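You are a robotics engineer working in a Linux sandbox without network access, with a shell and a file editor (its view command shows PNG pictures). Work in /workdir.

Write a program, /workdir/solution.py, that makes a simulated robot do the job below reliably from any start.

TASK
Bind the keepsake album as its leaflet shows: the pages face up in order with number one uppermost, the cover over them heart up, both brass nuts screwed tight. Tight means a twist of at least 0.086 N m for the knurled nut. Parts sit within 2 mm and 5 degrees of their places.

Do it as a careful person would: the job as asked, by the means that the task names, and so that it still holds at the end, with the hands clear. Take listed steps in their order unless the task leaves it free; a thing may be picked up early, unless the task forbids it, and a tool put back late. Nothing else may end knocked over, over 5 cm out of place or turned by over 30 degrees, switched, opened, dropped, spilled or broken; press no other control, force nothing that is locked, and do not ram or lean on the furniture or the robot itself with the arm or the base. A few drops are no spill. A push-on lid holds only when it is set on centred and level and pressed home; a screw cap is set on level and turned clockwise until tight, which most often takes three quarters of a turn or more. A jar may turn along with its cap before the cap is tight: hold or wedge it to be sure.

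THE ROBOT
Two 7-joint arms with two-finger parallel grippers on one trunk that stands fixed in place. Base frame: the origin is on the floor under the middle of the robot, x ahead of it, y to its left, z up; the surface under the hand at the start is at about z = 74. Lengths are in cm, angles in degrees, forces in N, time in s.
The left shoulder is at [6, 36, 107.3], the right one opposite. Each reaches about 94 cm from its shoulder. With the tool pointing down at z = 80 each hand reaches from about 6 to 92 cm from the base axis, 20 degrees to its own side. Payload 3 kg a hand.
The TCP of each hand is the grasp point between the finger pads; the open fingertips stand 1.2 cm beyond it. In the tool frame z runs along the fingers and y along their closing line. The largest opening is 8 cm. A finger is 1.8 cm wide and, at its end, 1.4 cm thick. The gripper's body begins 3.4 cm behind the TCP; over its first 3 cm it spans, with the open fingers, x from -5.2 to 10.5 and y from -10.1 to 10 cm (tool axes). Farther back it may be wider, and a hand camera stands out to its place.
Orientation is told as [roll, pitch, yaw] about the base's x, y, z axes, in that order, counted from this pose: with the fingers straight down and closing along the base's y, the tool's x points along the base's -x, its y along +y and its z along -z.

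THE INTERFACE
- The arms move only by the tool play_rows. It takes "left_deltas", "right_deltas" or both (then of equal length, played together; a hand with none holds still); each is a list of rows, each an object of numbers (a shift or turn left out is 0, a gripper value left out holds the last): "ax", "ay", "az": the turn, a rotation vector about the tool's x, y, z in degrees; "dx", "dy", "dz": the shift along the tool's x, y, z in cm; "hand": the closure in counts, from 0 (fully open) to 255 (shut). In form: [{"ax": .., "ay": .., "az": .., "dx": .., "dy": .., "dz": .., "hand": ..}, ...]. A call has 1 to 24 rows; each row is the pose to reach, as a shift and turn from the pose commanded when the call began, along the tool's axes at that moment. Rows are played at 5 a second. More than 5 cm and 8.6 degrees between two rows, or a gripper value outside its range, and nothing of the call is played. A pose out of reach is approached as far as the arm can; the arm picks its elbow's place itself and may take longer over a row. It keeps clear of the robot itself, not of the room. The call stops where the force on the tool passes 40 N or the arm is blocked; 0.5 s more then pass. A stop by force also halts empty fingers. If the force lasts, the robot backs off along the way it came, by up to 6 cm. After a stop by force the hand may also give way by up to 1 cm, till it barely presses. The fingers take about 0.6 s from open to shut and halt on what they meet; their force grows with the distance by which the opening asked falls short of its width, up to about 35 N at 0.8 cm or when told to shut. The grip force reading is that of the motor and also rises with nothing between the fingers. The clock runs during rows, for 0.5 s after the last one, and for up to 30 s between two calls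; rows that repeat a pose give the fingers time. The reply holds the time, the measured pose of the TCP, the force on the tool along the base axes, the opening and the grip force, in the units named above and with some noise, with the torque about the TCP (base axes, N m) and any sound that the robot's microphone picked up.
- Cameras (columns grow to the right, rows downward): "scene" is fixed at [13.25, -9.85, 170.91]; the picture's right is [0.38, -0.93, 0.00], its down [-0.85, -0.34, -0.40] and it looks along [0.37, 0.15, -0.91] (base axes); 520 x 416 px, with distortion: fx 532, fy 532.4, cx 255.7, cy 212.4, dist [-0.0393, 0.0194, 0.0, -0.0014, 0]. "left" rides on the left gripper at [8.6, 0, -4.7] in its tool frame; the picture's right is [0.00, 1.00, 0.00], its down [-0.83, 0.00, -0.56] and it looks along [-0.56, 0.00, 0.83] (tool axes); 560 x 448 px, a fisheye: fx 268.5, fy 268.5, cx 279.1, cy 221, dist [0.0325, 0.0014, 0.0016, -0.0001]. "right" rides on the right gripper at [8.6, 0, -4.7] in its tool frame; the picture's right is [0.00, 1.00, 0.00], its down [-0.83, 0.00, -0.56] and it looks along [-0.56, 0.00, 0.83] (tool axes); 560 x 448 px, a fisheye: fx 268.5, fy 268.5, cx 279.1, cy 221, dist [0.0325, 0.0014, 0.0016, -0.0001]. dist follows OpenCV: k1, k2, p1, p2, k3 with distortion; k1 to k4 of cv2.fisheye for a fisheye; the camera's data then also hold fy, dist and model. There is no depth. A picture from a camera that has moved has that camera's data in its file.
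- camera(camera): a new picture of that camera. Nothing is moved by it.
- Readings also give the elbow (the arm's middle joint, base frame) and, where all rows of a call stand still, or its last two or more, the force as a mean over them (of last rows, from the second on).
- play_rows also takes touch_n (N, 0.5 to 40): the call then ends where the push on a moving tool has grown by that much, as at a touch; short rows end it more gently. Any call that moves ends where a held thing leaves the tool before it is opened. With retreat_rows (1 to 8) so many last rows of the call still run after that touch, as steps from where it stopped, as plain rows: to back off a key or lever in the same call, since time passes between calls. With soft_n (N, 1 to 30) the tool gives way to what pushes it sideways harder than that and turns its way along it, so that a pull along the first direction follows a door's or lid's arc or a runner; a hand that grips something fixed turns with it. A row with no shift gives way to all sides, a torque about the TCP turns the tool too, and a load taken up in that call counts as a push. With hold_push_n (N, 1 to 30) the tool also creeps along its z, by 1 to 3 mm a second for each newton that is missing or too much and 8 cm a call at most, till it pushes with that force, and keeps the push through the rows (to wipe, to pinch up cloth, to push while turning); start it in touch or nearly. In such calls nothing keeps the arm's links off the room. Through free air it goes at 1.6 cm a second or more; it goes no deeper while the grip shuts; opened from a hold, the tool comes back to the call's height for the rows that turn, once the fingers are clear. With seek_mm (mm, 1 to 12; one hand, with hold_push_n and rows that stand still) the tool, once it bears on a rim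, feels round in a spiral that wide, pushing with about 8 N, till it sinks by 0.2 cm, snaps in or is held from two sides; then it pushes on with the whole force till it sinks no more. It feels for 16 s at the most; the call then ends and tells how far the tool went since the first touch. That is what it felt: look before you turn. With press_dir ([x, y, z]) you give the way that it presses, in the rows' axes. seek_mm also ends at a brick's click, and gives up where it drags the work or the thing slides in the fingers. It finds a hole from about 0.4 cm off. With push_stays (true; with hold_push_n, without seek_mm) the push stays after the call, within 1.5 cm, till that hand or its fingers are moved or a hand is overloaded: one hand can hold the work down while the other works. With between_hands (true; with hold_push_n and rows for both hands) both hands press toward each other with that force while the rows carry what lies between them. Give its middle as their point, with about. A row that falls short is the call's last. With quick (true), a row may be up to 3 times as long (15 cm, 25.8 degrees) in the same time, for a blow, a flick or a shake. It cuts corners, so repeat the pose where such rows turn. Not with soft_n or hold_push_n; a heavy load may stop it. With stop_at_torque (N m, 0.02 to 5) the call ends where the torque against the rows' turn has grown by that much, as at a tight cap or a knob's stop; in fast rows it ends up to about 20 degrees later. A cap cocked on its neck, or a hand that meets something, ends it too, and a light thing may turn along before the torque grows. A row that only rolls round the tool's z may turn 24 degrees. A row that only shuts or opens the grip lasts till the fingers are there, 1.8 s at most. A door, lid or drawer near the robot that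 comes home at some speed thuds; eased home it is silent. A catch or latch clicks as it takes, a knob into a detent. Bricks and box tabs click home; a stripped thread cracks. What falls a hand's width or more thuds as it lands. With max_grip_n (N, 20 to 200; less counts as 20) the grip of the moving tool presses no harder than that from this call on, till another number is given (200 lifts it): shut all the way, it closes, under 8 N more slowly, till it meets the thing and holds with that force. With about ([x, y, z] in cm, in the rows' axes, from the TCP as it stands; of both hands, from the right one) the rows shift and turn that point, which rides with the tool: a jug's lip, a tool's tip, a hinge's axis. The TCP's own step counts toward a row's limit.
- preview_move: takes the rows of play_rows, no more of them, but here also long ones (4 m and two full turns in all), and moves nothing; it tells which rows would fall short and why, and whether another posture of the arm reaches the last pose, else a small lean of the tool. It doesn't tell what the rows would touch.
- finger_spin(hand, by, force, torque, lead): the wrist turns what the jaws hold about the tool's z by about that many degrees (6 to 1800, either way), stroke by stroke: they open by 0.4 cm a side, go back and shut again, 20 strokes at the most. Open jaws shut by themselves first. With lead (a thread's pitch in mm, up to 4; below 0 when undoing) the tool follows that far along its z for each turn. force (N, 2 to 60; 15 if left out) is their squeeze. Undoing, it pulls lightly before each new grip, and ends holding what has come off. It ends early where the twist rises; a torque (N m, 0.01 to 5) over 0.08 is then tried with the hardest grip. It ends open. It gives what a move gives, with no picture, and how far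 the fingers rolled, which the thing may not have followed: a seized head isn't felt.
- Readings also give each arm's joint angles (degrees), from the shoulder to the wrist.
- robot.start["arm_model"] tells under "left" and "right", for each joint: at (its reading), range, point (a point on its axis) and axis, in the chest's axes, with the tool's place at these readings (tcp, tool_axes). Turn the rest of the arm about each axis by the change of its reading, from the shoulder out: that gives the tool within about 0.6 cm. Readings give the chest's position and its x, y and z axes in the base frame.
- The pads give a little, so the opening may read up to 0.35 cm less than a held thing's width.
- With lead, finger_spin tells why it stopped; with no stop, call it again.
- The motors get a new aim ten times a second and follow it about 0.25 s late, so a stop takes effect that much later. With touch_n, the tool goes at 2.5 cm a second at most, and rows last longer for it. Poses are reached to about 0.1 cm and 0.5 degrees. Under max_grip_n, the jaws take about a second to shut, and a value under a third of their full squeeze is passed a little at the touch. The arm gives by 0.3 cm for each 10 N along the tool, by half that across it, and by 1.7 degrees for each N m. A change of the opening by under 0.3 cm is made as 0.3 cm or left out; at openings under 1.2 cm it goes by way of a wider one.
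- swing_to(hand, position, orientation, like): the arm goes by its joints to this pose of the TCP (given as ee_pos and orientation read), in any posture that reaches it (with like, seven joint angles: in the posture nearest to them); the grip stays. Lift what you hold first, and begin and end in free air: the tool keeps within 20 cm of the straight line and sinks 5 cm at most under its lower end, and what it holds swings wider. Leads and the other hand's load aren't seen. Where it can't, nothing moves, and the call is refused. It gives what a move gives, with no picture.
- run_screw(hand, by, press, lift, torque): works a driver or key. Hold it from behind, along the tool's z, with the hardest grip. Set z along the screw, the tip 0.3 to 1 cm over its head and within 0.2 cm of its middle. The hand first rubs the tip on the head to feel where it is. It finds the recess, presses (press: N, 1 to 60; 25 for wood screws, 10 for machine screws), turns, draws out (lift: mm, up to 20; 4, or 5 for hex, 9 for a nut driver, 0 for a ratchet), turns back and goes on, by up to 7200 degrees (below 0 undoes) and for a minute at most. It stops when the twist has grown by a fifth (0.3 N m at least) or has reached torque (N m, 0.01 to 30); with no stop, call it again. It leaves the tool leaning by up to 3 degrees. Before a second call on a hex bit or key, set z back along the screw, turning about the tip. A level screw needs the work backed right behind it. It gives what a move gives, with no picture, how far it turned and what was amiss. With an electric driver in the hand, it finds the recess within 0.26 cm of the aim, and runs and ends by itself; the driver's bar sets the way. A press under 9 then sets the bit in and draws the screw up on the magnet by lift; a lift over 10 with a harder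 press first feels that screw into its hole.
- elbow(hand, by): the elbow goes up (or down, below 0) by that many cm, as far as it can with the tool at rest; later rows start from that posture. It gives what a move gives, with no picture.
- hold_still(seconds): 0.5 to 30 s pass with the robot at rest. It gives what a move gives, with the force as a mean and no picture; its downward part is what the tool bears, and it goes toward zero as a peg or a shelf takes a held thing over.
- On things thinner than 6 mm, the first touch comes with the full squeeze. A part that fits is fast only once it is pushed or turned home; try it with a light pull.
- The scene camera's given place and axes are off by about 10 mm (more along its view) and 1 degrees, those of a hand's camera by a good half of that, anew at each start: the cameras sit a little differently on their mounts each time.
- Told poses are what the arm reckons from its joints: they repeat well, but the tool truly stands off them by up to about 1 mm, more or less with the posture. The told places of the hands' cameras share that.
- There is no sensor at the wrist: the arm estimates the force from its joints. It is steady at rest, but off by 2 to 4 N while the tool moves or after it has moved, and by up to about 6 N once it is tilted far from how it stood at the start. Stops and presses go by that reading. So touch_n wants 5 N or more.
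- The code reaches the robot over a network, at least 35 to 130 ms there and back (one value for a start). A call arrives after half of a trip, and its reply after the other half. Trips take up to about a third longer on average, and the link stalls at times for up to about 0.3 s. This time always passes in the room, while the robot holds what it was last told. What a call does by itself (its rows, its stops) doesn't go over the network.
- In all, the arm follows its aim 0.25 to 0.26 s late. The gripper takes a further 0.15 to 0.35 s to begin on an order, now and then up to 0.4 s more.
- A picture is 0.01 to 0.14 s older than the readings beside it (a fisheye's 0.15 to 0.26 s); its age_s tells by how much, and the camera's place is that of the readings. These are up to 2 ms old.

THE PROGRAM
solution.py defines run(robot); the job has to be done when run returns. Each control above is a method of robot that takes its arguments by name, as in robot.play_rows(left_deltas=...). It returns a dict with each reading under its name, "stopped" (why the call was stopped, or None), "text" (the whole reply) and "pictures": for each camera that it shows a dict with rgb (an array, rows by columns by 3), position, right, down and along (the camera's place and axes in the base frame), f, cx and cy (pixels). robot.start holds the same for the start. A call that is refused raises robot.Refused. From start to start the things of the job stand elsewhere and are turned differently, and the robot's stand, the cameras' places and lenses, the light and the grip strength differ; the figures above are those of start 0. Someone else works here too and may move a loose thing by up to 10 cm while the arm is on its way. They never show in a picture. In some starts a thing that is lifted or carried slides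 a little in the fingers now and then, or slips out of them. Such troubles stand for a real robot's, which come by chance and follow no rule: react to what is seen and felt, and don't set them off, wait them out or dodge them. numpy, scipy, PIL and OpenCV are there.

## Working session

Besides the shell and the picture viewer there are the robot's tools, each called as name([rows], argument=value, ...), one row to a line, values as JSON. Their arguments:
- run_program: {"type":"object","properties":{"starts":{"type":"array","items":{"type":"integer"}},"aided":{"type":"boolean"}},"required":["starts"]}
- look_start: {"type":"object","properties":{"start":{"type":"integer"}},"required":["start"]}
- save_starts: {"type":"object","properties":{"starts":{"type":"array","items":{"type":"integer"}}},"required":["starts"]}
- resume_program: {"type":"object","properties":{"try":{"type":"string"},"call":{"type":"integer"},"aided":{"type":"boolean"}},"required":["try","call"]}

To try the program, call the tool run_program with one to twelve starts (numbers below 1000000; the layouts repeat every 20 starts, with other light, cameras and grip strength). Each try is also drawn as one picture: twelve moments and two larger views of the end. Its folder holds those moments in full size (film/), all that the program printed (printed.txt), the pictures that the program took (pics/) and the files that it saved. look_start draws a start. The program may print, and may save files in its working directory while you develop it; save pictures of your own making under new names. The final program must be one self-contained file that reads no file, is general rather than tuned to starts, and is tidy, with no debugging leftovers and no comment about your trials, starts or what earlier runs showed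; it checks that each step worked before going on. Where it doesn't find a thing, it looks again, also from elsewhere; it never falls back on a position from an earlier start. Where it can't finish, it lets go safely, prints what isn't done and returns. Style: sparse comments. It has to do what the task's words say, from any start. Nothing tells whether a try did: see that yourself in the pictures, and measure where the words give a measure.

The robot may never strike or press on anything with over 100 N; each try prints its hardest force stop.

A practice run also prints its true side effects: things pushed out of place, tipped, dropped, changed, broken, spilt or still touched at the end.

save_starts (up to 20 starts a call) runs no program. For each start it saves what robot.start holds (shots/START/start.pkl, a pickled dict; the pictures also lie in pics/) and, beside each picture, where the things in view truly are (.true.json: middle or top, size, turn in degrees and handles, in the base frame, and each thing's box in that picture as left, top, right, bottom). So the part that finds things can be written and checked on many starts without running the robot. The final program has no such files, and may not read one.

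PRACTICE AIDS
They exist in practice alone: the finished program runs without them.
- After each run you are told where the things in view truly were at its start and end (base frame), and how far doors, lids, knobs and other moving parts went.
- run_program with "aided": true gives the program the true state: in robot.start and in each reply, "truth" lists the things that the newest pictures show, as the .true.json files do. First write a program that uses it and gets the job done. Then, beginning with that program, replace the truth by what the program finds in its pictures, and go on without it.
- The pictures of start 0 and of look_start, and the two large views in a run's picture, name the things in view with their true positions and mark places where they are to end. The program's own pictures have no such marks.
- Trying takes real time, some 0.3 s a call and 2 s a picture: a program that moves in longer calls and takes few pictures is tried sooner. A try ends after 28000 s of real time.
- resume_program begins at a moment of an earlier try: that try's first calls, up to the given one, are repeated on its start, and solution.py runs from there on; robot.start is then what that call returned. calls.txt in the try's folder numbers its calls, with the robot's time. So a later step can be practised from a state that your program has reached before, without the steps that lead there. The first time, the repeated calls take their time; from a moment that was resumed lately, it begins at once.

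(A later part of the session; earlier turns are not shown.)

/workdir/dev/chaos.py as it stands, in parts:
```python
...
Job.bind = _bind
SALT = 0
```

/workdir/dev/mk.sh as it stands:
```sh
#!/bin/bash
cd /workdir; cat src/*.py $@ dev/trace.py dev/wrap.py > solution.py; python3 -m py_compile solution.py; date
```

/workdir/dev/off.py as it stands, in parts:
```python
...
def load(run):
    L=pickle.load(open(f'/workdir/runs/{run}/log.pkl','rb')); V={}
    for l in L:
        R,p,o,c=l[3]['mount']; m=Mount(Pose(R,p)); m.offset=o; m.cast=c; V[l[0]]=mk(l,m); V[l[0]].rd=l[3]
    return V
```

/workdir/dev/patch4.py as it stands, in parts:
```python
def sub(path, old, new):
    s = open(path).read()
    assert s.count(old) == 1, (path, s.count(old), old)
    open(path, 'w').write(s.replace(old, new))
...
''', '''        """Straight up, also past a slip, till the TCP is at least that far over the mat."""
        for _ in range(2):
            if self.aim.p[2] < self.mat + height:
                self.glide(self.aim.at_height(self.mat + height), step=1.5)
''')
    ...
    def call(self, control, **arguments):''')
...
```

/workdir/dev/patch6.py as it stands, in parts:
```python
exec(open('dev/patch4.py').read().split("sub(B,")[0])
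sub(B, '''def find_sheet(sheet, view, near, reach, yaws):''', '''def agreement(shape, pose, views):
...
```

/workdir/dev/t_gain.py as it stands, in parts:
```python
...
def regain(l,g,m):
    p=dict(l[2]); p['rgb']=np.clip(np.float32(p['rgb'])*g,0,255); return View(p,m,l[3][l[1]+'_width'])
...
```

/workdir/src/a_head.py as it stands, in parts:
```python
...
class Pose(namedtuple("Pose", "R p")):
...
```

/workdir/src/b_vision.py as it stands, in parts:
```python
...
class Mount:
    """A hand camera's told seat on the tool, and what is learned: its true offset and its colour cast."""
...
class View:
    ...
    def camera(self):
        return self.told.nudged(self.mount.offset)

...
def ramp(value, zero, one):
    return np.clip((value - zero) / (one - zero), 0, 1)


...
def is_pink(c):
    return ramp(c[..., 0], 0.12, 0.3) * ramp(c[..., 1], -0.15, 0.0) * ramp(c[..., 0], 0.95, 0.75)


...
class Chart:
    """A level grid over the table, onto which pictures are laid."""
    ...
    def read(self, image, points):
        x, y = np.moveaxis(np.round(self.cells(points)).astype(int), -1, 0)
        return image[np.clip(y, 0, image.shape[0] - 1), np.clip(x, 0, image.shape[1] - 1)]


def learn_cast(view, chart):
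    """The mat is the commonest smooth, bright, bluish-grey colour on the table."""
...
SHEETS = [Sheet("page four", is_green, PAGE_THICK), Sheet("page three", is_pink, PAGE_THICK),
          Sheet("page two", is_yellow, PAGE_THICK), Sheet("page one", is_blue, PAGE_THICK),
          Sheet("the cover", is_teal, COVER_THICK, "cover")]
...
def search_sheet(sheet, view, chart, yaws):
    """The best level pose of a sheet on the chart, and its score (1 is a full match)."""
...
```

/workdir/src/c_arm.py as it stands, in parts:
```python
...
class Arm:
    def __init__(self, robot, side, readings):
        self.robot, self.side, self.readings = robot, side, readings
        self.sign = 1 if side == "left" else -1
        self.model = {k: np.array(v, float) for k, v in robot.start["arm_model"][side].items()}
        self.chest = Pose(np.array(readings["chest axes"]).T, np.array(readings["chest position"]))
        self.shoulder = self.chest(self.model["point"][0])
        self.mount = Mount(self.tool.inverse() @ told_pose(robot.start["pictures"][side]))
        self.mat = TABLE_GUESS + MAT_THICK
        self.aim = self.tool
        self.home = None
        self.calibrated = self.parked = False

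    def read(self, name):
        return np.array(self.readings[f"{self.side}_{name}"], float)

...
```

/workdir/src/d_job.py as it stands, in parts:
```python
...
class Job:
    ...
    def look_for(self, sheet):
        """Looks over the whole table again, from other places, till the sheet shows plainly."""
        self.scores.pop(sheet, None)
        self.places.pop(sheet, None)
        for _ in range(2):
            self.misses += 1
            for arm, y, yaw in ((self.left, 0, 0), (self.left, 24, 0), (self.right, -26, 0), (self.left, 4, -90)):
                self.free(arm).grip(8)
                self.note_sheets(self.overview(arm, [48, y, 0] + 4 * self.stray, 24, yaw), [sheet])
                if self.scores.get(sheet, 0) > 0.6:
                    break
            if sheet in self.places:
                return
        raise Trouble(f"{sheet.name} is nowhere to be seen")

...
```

```bash
cd /workdir && cat > dev/t_gain2.py <<'E'
import sys
src=open('dev/t_gain.py').read().split("if __name__")[0]
exec(src)
if len(sys.argv)>1:
    exec(open(sys.argv[1]).read())
if __name__=='__main__':
    J=[(r,[g]*3) for r in ('015_start225','015_start226','014_start212','012_start4','012_start6') for g in (1,1.12,1.25)]
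    with Pool(2) as P:
        for l in P.map(one,J): print(l)
E
cat > dev/alt_col.py <<'E'
def is_pink(c):
    return ramp(c[..., 0] + c[..., 1], 0.08, 0.2) * ramp(c[..., 0], 0.04, 0.12) * ramp(c[..., 1], -0.15, 0.0) * ramp(c[..., 0], 0.95, 0.75)
SHEETS[1].matches=is_pink
E
python dev/t_gain2.py; echo; python dev/t_gain2.py dev/alt_col.py
```

```text
225 [1 1 1]  | four 0.78  0.91 e0.07 | hree 0.26  0.86 e0.11 |  two 0.50  0.85 e0.13 |  one 0.83  0.94 e0.08 | over 0.69  0.97 e0.13 | over 0.79 
225 [1.12 1.12 1.12]  | four 0.78  0.91 e0.07 | hree 0.09X 0.83 e0.11 |  two 0.28X 0.89 e0.13 |  one 0.83  0.95 e0.08 | over 0.69  0.97 e0.13 | over 0.80 
225 [1.25 1.25 1.25]  | four 0.78  0.91 e0.07 | hree 0.23X 0.51 e0.51 |  two 0.22X 0.80 e0.13 |  one 0.83  0.95 e0.08 | over 0.30X 0.02 e1.25 | over 0.80 
226 [1 1 1]  | four 0.84  0.95 e0.06 | hree 0.31  0.87 e0.14 |  two 0.81  0.88 e0.12 |  one 0.87  0.94 e0.05 | over 0.70  0.91 e0.08 | over 0.80 
226 [1.12 1.12 1.12]  | four 0.84  0.95 e0.06 | hree 0.09X 0.87 e0.14 |  two 0.61  0.88 e0.12 |  one 0.87  0.95 e0.05 | over 0.69  0.91 e0.08 | over 0.80 
226 [1.25 1.25 1.25]  | four 0.84  0.94 e0.07 | hree 0.09X 0.82 e0.14 |  two 0.26  0.87 e0.14 |  one 0.87  0.97 e0.06 | over 0.55  0.91 e0.08 | over 0.80 
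212 [1 1 1]  | four 0.84  0.94 e0.11 | hree 0.71  0.88 e0.05 |  two 0.72  0.87 e0.09 |  one 0.85  0.94 e0.10 | over 0.73  0.90 e0.09 | over 0.73 
212 [1.12 1.12 1.12]  | four 0.84  0.94 e0.11 | hree 0.38  0.83 e0.06 |  two 0.33  0.86 e0.09 |  one 0.85  0.95 e0.10 | over 0.74  0.90 e0.09 | over 0.73 
212 [1.25 1.25 1.25]  | four 0.84  0.93 e0.12 | hree 0.09X 0.61 e0.05 |  two 0.28X 0.83 e0.09 |  one 0.85  0.94 e0.10 | over 0.74  0.90 e0.09 | over 0.73 
4 [1 1 1]  | four 0.73  0.93 e0.09 | hree 0.58  0.84 e0.19 |  two 0.81  0.87 e0.17 |  one 0.77  0.95 e0.12 | over 0.74  0.95 e0.21 | over 0.78 
4 [1.12 1.12 1.12]  | four 0.73  0.92 e0.09 | hree 0.27  0.82 e0.19 |  two 0.69  0.87 e0.17 |  one 0.77  0.95 e0.12 | over 0.74  0.95 e0.21 | over 0.78 
4 [1.25 1.25 1.25]  | four 0.74  0.92 e0.09 | hree 0.12X 0.62 e0.45 |  two 0.32  0.87 e0.16 |  one 0.77  0.94 e0.12 | over 0.74  0.95 e0.21 | over 0.79 
6 [1 1 1]  | four 0.87  0.93 e0.10 | hree 0.33  0.88 e0.08 |  two 0.62  0.89 e0.04 |  one 0.92  0.95 e0.09 | over 0.70  0.90 e0.06 | over 0.75 
6 [1.12 1.12 1.12]  | four 0.87  0.93 e0.10 | hree 0.11X 0.88 e0.08 |  two 0.29  0.89 e0.04 |  one 0.92  0.95 e0.09 | over 0.70  0.90 e0.06 | over 0.75 
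6 [1.25 1.25 1.25]  | four 0.87  0.91 e0.10 | hree 0.09X 0.79 e0.08 |  two 0.25  0.89 e0.04 |  one 0.92  0.94 e0.09 | over 0.59  0.90 e0.06 | over 0.76 

225 [1 1 1]  | four 0.78  0.91 e0.07 | hree 0.74  0.87 e0.11 |  two 0.50  0.85 e0.13 |  one 0.83  0.94 e0.08 | over 0.69  0.97 e0.13 | over 0.79 
225 [1.12 1.12 1.12]  | four 0.78  0.91 e0.07 | hree 0.21  0.90 e0.11 |  two 0.28X 0.89 e0.13 |  one 0.83  0.95 e0.08 | over 0.69  0.97 e0.13 | over 0.80 
225 [1.25 1.25 1.25]  | four 0.78  0.91 e0.07 | hree 0.24X 0.55 e0.09 |  two 0.22X 0.80 e0.13 |  one 0.83  0.95 e0.08 | over 0.30X 0.02 e1.25 | over 0.80 
226 [1 1 1]  | four 0.84  0.95 e0.06 | hree 0.77  0.87 e0.14 |  two 0.81  0.88 e0.12 |  one 0.87  0.94 e0.05 | over 0.70  0.91 e0.08 | over 0.80 
226 [1.12 1.12 1.12]  | four 0.84  0.95 e0.06 | hree 0.32X 0.87 e0.14 |  two 0.61  0.88 e0.12 |  one 0.87  0.95 e0.05 | over 0.69  0.91 e0.08 | over 0.80 
226 [1.25 1.25 1.25]  | four 0.84  0.94 e0.07 | hree 0.26X 0.88 e0.14 |  two 0.26  0.87 e0.14 |  one 0.87  0.97 e0.06 | over 0.55  0.91 e0.08 | over 0.80 
212 [1 1 1]  | four 0.84  0.94 e0.11 | hree 0.85  0.88 e0.05 |  two 0.72  0.87 e0.09 |  one 0.85  0.94 e0.10 | over 0.73  0.90 e0.09 | over 0.73 
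212 [1.12 1.12 1.12]  | four 0.84  0.94 e0.11 | hree 0.58  0.88 e0.06 |  two 0.33  0.86 e0.09 |  one 0.85  0.95 e0.10 | over 0.74  0.90 e0.09 | over 0.73 
212 [1.25 1.25 1.25]  | four 0.84  0.93 e0.12 | hree 0.35  0.70 e0.09 |  two 0.28X 0.83 e0.09 |  one 0.85  0.94 e0.10 | over 0.74  0.90 e0.09 | over 0.73 
4 [1 1 1]  | four 0.73  0.93 e0.09 | hree 0.87  0.86 e0.19 |  two 0.81  0.87 e0.17 |  one 0.77  0.95 e0.12 | over 0.74  0.95 e0.21 | over 0.78 
4 [1.12 1.12 1.12]  | four 0.73  0.92 e0.09 | hree 0.60  0.85 e0.19 |  two 0.69  0.87 e0.17 |  one 0.77  0.95 e0.12 | over 0.74  0.95 e0.21 | over 0.78 
4 [1.25 1.25 1.25]  | four 0.74  0.92 e0.09 | hree 0.32  0.79 e0.19 |  two 0.32  0.87 e0.16 |  one 0.77  0.94 e0.12 | over 0.74  0.95 e0.21 | over 0.79 
6 [1 1 1]  | four 0.87  0.93 e0.10 | hree 0.83  0.88 e0.08 |  two 0.62  0.89 e0.04 |  one 0.92  0.95 e0.09 | over 0.70  0.90 e0.06 | over 0.75 
6 [1.12 1.12 1.12]  | four 0.87  0.93 e0.10 | hree 0.40  0.88 e0.08 |  two 0.29  0.89 e0.04 |  one 0.92  0.95 e0.09 | over 0.70  0.90 e0.06 | over 0.75 
6 [1.25 1.25 1.25]  | four 0.87  0.91 e0.10 | hree 0.19X 0.86 e0.08 |  two 0.25  0.89 e0.04 |  one 0.92  0.94 e0.09 | over 0.59  0.90 e0.06 | over 0.76 
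```

```bash
cd /workdir && cat > dev/patch7.py <<'E'
exec(open('dev/patch4.py').read().split("sub(B,")[0])
sub(B, '''    return ramp(c[..., 0], 0.12, 0.3) * ramp(c[..., 1], -0.15, 0.0) * ramp(c[..., 0], 0.95, 0.75)
''', '''    return ramp(c.sum(-1), 0.08, 0.2) * ramp(c[..., 0], 0.04, 0.12) * ramp(c[..., 1], -0.15, 0.0) * ramp(c[..., 0], 0.95, 0.75)
''')
sub(D, '''        for _ in range(2):
            self.misses += 1
            for arm, y, yaw in''', '''        for height in (24, 14, 19):
            self.misses += 1
            for arm, y, yaw in''')
sub(D, '''[48, y, 0] + 4 * self.stray, 24, yaw)''', '''[48, y, 0] + 4 * self.stray, height, yaw)''')
sub(C, '''                self.aim = self.tool
                return False
''', '''                self.aim = self.tool
                if "left the tool" in reply["text"]:
                    # The opening tells only once the fingers have closed on what is left.
                    self.call("hold_still", seconds=2.5)
                return False
''')
E
python dev/patch7.py
cat > dev/t_lf.py <<'E'
exec(open('dev/t_gain.py').read().split("if __name__")[0])
for r in ('015_start225','015_start226'):
    L=pickle.load(open(f'runs/{r}/log.pkl','rb'))
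    for g in (1,1.12,1.25):
        R,p,o,c=L[0][3]['mount']; m=Mount(Pose(R,p)); learn_cast(regain(L[0],g,m), Chart((50, 0), np.array([25, 50]), 74.9, 3))
        out=[]
        for l in L:
            if 63<l[0]<105 and l[1]=='left':
                v=regain(l,g,m)
                out.append('%d z%.0f '%(l[0],v.camera.p[2]-75)+'/'.join('%.2f'%search_sheet(s,v,Chart((50, 20), np.array([20, 12]), TABLE_GUESS + 2, 3),(90,))[0] for s in SHEETS[1:3]))
        print(r,g,' | '.join(out))
E
python dev/t_lf.py
```

```text
015_start225 1 69 z29 0.73/0.85 | 73 z29 0.83/0.76 | 76 z16 0.74/0.38 | 79 z17 0.78/0.93 | 82 z17 0.79/0.94 | 85 z18 0.79/0.94 | 88 z15 0.76/0.85 | 91 z17 0.67/0.93 | 94 z10 0.78/0.60 | 98 z15 0.69/0.91 | 101 z9 0.79/0.58
015_start225 1.12 69 z29 0.75/0.57 | 73 z29 0.85/0.37 | 76 z16 0.75/0.37 | 79 z17 0.78/0.92 | 82 z17 0.88/0.92 | 85 z18 0.77/0.94 | 88 z15 0.79/0.46 | 91 z17 0.66/0.79 | 94 z10 0.82/0.60 | 98 z15 0.66/0.70 | 101 z9 0.81/0.58
015_start225 1.25 69 z29 0.35/0.25 | 73 z29 0.31/0.25 | 76 z16 0.87/0.25 | 79 z17 0.79/0.67 | 82 z17 0.52/0.49 | 85 z18 0.31/0.90 | 88 z15 0.84/0.27 | 91 z17 0.59/0.26 | 94 z10 0.58/0.30 | 98 z15 0.62/0.26 | 101 z9 0.58/0.29
015_start226 1 69 z29 0.87/0.82 | 73 z29 0.86/0.84 | 76 z16 0.82/0.41 | 79 z17 0.95/0.83 | 82 z17 0.82/0.84 | 85 z18 0.75/0.88 | 88 z15 0.84/0.81 | 91 z17 0.67/0.91 | 94 z10 0.77/0.56 | 98 z15 0.68/0.88 | 101 z9 0.74/0.54
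015_start226 1.12 69 z29 0.79/0.78 | 73 z29 0.71/0.60 | 76 z16 0.86/0.39 | 79 z17 0.95/0.82 | 82 z17 0.89/0.84 | 85 z18 0.81/0.89 | 88 z15 0.83/0.79 | 91 z17 0.71/0.91 | 94 z10 0.80/0.56 | 98 z15 0.67/0.88 | 101 z9 0.75/0.53
015_start226 1.25 69 z29 0.37/0.52 | 73 z29 0.38/0.33 | 76 z16 0.91/0.39 | 79 z17 0.95/0.83 | 82 z17 0.84/0.86 | 85 z18 0.52/0.89 | 88 z15 0.77/0.59 | 91 z17 0.71/0.84 | 94 z10 0.82/0.55 | 98 z15 0.65/0.87 | 101 z9 0.76/0.52
```

```bash
cd /workdir && sed -n '/- nuts$/,$p' src/d_job.py; sed -e '/^_bind0/,/^Job.bind/d' dev/chaos.py | sed 's/^SALT = 0/SALT = 1/' > dev/chaos3.py; dev/mk.sh dev/chaos3.py; awk 'length>130' src/*.py
```

```text
    # ------------------------------------------------------------ nuts

    def foot(self, side):
        """Where a post comes out of the stack."""
        return self.album([HOLE_X, side * HOLE_Y, self.stack_height])

    def post_distance(self, points, side):
        return np.linalg.norm((points - self.foot(side))[..., :2], axis=-1)

    def post_radius(self, side):
        return NUT_R if side in self.tight else POST_R

    def without_posts(self, view):
        """The view with the posts, and the tight nuts on them, left out of its brass patches."""
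        for side in SIDES:
            top = NUT_HEIGHT if side in self.tight else POST_HEIGHT - self.stack_height
            view.leave_out(self.foot(side) + np.vstack([ring(self.post_radius(side) + 0.15, z) for z in (0, top + 0.15)]))
        return view

    def nut_spots(self, arm, view, on_album):
        """The places of brass patches that haven't been looked at yet, on the album or off it."""
        eye, spots = view.camera.p, []
        for low, _ in brass_blobs(self.without_posts(view), arm.mat + 0.7):
            high = low + (eye - low) * (BACK_THICK + self.stack_height) / (eye[2] - low[2])
            over_album = (np.abs(self.album.inverse()(high)[:2]) < [HALF_LENGTH + 0.3, HALF_WIDTH + 0.3]).all()
            place = high if over_album else low
            new = all(np.linalg.norm(place - spot) > 1.6 for spot in self.rejected)
            if over_album == on_album and new and -30 < self.depth(place) < 16 and abs(place[1] - self.album.p[1]) < 46:
                spots.append(place)
        return spots

    def next_spot(self):
        """Where a loose nut seems to be. One that has fallen on the album is in the way, so it comes first."""
        if not self.album_clear:
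            arm = self.use(self.left)
            arm.grip(8)
            fallen = self.nut_spots(arm, self.overview(arm, self.beside(6, 3) + self.stray, 12, self.yaw), True)
            if fallen:
                return fallen[0]
            self.album_clear = True
        for arm, depth, left, yaw in ((self.left, -13, -2, 0), (self.right, -4, -22, 90), (self.left, -4, 22, -90),
                                      (self.left, 0, 0, 0), (self.right, -10, -26, 0), (self.left, -10, 24, 0)):
            if not self.spots:
                self.use(arm).grip(8)
                view = self.overview(arm, self.beside(depth, left) + 2 * self.stray, 21, self.yaw + yaw)
                self.spots = self.nut_spots(arm, view, False)
        if self.spots:
            return self.spots.pop(0)
        self.rejected.clear()
        self.misses += 1
        return None

    def nut_views(self, arm, spot, places):
        """Views of a spot that lies at these places in the tool's frame, with the hand kept off the leaflet."""
        views = []
        yaws = (0, 40, -40, 80, -80) if self.depth(spot) < 3 else (0,)
        for place in places:
            for pitch, yaw in product((0, 20, -15), yaws):
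                pose = tool_pose(spot + self.stray, self.yaw + yaw, pitch)
                pose = pose.shifted(-pose.R @ place)
                excess = max(self.depth(pose.p) - max(self.depth(spot), 11), 0)
                pose = pose.shifted(-excess * turn(UP * self.yaw)[:, 0])
                pose = pose.at_height(max(pose.p[2], arm.mat + CARRY_HEIGHT))
                if arm.reaches(pose) and arm.move(pose):
                    views.append(self.without_posts(arm.look()))
                    break
        return views

    def support(self, arm, nut):
        """The height of what the nut rests on."""
        z = nut.p[2] - middle_height(nut)
        known = min((arm.mat, arm.mat - MAT_THICK, self.album.p[2] + self.stack_height), key=lambda k: abs(k - z))
        return known if abs(known - z) < 0.35 else z

    def plan_grasp(self, arm, nut, view):
        """The freest grasp with the nut's axis square to the closing line, as the tool's pose and an opening."""
        ground = self.support(arm, nut)
        middle = nut.at_height(ground + middle_height(nut)).p
        chart = Chart(middle, 5, max(ground, arm.mat) + 0.2, 12)
        colour, seen = chart.lay(view)
        if ground == arm.mat:
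            inland = (np.abs(self.depth(chart.points) + 3.5) < 14.5) & (np.abs(chart.points[..., 1] - self.album.p[1]) < 35)
            blocked = off_mat(colour) & inland | (is_brass(colour) > 0.5)
        else:
            blocked = ~off_mat(colour) if ground < arm.mat else is_brass(colour) > 0.5
        hidden = np.linalg.norm(np.cross(chart.points - view.camera.p, unit(middle - view.camera.p)), axis=-1) < 1.2
        blocked &= seen & ~hidden
        for side in SIDES:
            blocked |= self.post_distance(chart.points, side) < self.post_radius(side) + 0.3
        if lies(nut):
            closed = heading(nut.R[:, 2]) + 180
            yaws = [(closed, 0.0), (closed + 180, 1.5)]
        else:
            yaws = [(self.yaw - arm.sign * a, abs(a) / 400) for a in range(-45, 135, 15)]
        pitches = [(-20, 0.0), (0, 0.5)] if nut.tilt > 135 else [(0, 0.0), (-20, 2.0)]

        def placed(yaw, pitch, x, opening):
            tool = tool_pose(middle, yaw, pitch)
            along = (ground + 0.22 + finger_drop(pitch) - middle[2]) / np.cos(np.radians(pitch))
            tool = tool.shifted(-tool.R @ [x, 0, along])
            failed = sum(np.linalg.norm(bad.p - tool.p) < 0.6 and angle_between(bad.R[:, 0], tool.R[:, 0]) < 17
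                         for bad in self.bad_grasps)
            cost = 6 * crowding(chart, blocked, tool, NUT_R, opening) + abs(x) + (3.2 - opening) / 7 + 1.5 * failed
            return cost, tool, opening

        options = []
        for (yaw, yaw_cost), (pitch, pitch_cost) in product(yaws, pitches + [(20, 2.0)]):
            a = np.radians(yaw - self.yaw)
            extent = max(2.3 * abs(np.cos(a)) + 10 * abs(np.sin(a)), -10.5 * np.cos(a)) + 6 * (pitch > 0)
            near_leaflet = max(self.depth(middle) + extent - 16.5, 0)
            cost, *grasp = min((placed(yaw, pitch, x, opening) for x in (0, 0.25, -0.25, 0.5, -0.5) for opening in (3.2, 2.5)),
                               key=lambda option: option[0])
            options.append((cost + yaw_cost + pitch_cost + near_leaflet, *grasp))
        options.sort(key=lambda option: option[0])
        return next((o[1:] for o in options if arm.reaches(o[1], o[1].at_height(arm.mat + CARRY_HEIGHT))), None)

    def pick_nut(self, arm, spot):
        """Takes the nut at a spot. Gives its pose in the tool's frame, z toward the closed end, or None."""
        arm.grip(3.2)
        views = self.nut_views(arm, spot, ((7.5, 0, 7), (1, 4 * arm.sign, 4.5)))
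        nut = measure_nut(views, spot) if views else None
        if nut is None:
            self.rejected.append(spot)
            return None
        if any(self.post_distance(nut.p, side) < 0.5 for side in SIDES):
            return None
        for _ in range(2):
            nut = with_axis(nut, closed_end(nut, views))
            plan = self.plan_grasp(arm, nut, views[0])
            if plan is None:
                return None
            tool, opening = plan
            if not arm.move(tool.at_height(max(tool.p[2] + 2.8, arm.mat + CARRY_HEIGHT - 0.5))):
                return None
            views.append(self.without_posts(arm.look()))
            again = measure_nut(views, nut.p)
            if again is None or np.linalg.norm(again.p - nut.p) > 0.6:
                return None
            again = with_axis(again, closed_end(again, views))
            nut, same = again, angle_between(again.R[:, 2], nut.R[:, 2]) < 30
            if same:
                break
        plan = self.plan_grasp(arm, nut, views[0])
        if plan is not None and angle_between(plan[0].R[:, 1], tool.R[:, 1]) < 20:
            tool, opening = plan
        nut = nut.at_height(self.support(arm, nut) + middle_height(nut))
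        arm.grip(opening)
        arm.glide(tool.at_height(arm.aim.p[2]), tool.shifted(UP * 1.8), step=1.5)
        if arm.lower(tool, 0.25) < 0.3:
            if arm.take(2 * NUT_R):
                held = arm.tool.inverse() @ nut
                return with_axis(Pose(held.R, held.p * [1, 0, 1]), held.R[:, 2] * [1, 0, 1])
            arm.grip(opening)
        arm.rise(CARRY_HEIGHT)
        self.bad_grasps.append(tool)
        self.spots.insert(0, nut.p)
        return None

    def stage_nut(self, arm, held):
        """Sets the held nut on the free mat before the album, tipped toward standing. False if it is lost."""
        needed = wrap(heading([-held.R[2, 2], held.R[0, 2]]) - 45) + 45
        upright = abs(needed) < 30
        pitch = needed if upright else 55 * (needed > 0)
        places = [self.beside(depth, left) for left in (0, -6, 6, -12, 11) for depth in (-13.5, -11.5)]
        places = [p for p in places if all(np.linalg.norm((p - s)[:2]) > 6.5 for s in self.spots)]
        yaws = (0, -45 * arm.sign) if upright else (-90 * arm.sign, 90 * arm.sign)
        for place, yaw in product(places, yaws):
            tool = tool_pose(place, self.yaw + yaw, pitch)
            lowest = min((tool @ held)(Nut.cloud)[:, 2].min() - tool.p[2], -finger_drop(pitch))
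            tool = tool.at_height(arm.mat - lowest + 0.06)
            if arm.reaches(tool, tool.at_height(arm.mat + SWING_HEIGHT)):
                break
        else:
            raise Trouble("there is no room to set a nut down")
        arrived = arm.carry(tool, CARRY_HEIGHT) and arm.glide(tool.shifted(UP * 0.9), step=1.5)
        lost = arm.empty
        if arrived and not lost:
            arm.lower(tool)
            self.spots.insert(0, (tool @ held).p)
            arm.grip(3.4)
        arm.put_back()
        arm.rise(SWING_HEIGHT)
        return not lost

    def over_post(self, side, depth, height):
        """The upright tool, counted from the tip of a post."""
        tip = self.album([HOLE_X, side * HOLE_Y, POST_HEIGHT])
        return tool_pose(tip + turn(UP * self.yaw) @ [depth, 0, height], self.yaw)

    def start_nut(self, arm, held, side):
        """Sets the held nut onto a post. False leaves it in the fingers, if it is still there."""
        if not arm.carry(self.over_post(side, 6.5, 3.2), CARRY_HEIGHT) or not arm.holds(2 * NUT_R):
            return False
        views = [arm.look()]
        arm.glide(self.over_post(side, 2.8, 2.3), step=1.5)
        views.append(arm.look())
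        if not self.measure_posts(arm, [side], views) or not arm.holds(2 * NUT_R):
            return False
        seen = fit(NUT, views[1].tool @ held, views[1:], (0.1, 0.1, 0.05, 2, 2, 0.01), (8, 5, 3, 2))
        now = views[1].tool.inverse() @ seen.pose
        if seen.share < 0.4 or np.linalg.norm(now.p - held.p) > 0.15 or np.hypot(*now.p[:2]) > 0.2:
            return False

        def mouth_at(height):
            tool = self.over_post(side, 0, height)
            return tool.shifted(-tool.R @ (now.p + UP * NUT_HEIGHT / 2))

        if not arm.glide(mouth_at(0.7), mouth_at(0.25), step=1.0):
            return False
        return arm.lower(mouth_at(-0.35), 0.1) < 0.6 and arm.holds(2 * NUT_R)

    def nut_gap(self, arm, side):
        """How far the nut on a post stands over the cover, or None if there is none on it."""
        foot = self.foot(side)
        arm.grip(3.2)
        arm.glide(arm.aim.shifted(UP * 2), step=1.5)
        views = self.nut_views(arm, foot, ((6, 0, 5), (0, 0, 4)))
        fits = [fit(NUT_TOP, Pose(np.eye(3), foot + UP * (NUT_HEIGHT / 2 + gap)), views, (0.2, 0.2, 0.3, 2, 2, 0.01))
                for gap in (0, 0.4)]
        best = max(fits, key=lambda f: f.share)
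        off = best.pose.p - foot
        return off[2] - NUT_HEIGHT / 2 if best.share > 0.45 and np.hypot(*off[:2]) < 0.35 else None

    def straddle(self, arm, side, gap):
        """Brings the open fingers round a nut that sits on a post."""
        height = self.stack_height + gap + 0.25 + TIP - POST_HEIGHT
        arm.grip(3.2, FULL_GRIP)
        arm.move(self.over_post(side, 0, height + 2))
        arm.lower(self.over_post(side, 0, height), 0.25)

    def screw(self, arm, side):
        """Turns the nut down till it is tight on the cover. A nut that won't go down is taken off again."""
        for _ in range(3):
            twisted = any(arm.spin(1080, SEAT_TORQUE) for _ in range(3))
            twisted = arm.spin(40, FINAL_TORQUE) or twisted
            gap = self.nut_gap(arm, side)
            if gap is None:
                return False
            if gap < 0.3 and twisted:
                return True
            self.straddle(arm, side, gap)
        if gap < 0.3:
            print("The fingers slip on a nut that is down on the cover; its twist could not be measured.")
            return True
        arm.spin(-1800, FINAL_TORQUE)
        if arm.take(2 * NUT_R):
            self.stage_nut(arm, Pose(FLIP, UP * 0.8))
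        return False

    def refind_nut(self, arm, side):
        """Straddles a nut that has come to sit on the post without the fingers."""
        gap = self.nut_gap(arm, side)
        if gap is not None:
            self.straddle(arm, side, gap)
        return gap is not None

    def bring_nut(self, sides):
        """One attempt to get a nut onto a free post. Gives that post, with the left fingers round the nut, or None."""
        spot = self.next_spot()
        if spot is None:
            return None
        for side in sides:
            if self.post_distance(spot, side) < 0.8 and self.refind_nut(self.use(self.left), side):
                return side
        upright = tool_pose(spot, self.yaw)
        able = [a for a in self.arms if a.reaches(upright.shifted(UP * 0.7), upright.shifted(UP * CARRY_HEIGHT))]
        arm = self.use(able[0] if able else min(self.arms, key=lambda a: np.linalg.norm(spot - a.shoulder)))
        held = self.pick_nut(arm, spot)
        if held is None:
            self.misses += 1
            return None
        ready = arm is self.left and angle_between(held.R[:, 2], -UP) < 5 and abs(held.p[0]) < 0.15
        if ready and self.start_nut(arm, held, sides[0]):
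            return sides[0]
        if not self.stage_nut(arm, held):
            print("The fingers have lost a nut; looking for it.")
        return None

    def fasten(self):
        """Screws one more nut tight."""
        sides = sorted(set(SIDES) - set(self.tight), key=lambda side: self.depth(self.foot(side)))
        for _ in range(16):
            if self.album_lost:
                self.find_album(self.left)
            side = self.bring_nut(sides)
            if side and self.screw(self.left, side):
                self.tight.append(side)
                return
            self.album_clear = False
        raise Trouble("a nut could not be screwed on")

    def do(self):
        self.survey()
        self.find_album(self.right)
        for sheet in SHEETS:
            self.bind(sheet)
            self.stack.append(sheet)
        while len(self.tight) < 2:
            self.fasten()
        self.square(self.use(self.left))

    def undone(self):
        missing = [f"{sheet.name} is not on the posts" for sheet in SHEETS if sheet not in self.stack]
        return missing + [f"{2 - len(self.tight)} of the nuts not tight"] * (len(self.tight) < 2)


def run(robot):
    job = Job(robot)
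    try:
        job.do()
        print("The album is bound.")
    except Exception as trouble:
        print(f"Stopped: {trouble}. Not done: {'; '.join(job.undone()) or 'evening the stack'}.")
    for arm in job.arms:
        arm.put_back()
        arm.park()
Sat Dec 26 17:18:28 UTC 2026
            x = x - np.linalg.solve(slopes.T @ (slopes * w[:, None]) + np.diag(doubt ** -2), slopes.T @ (w * miss) + x / doubt ** 2)
```

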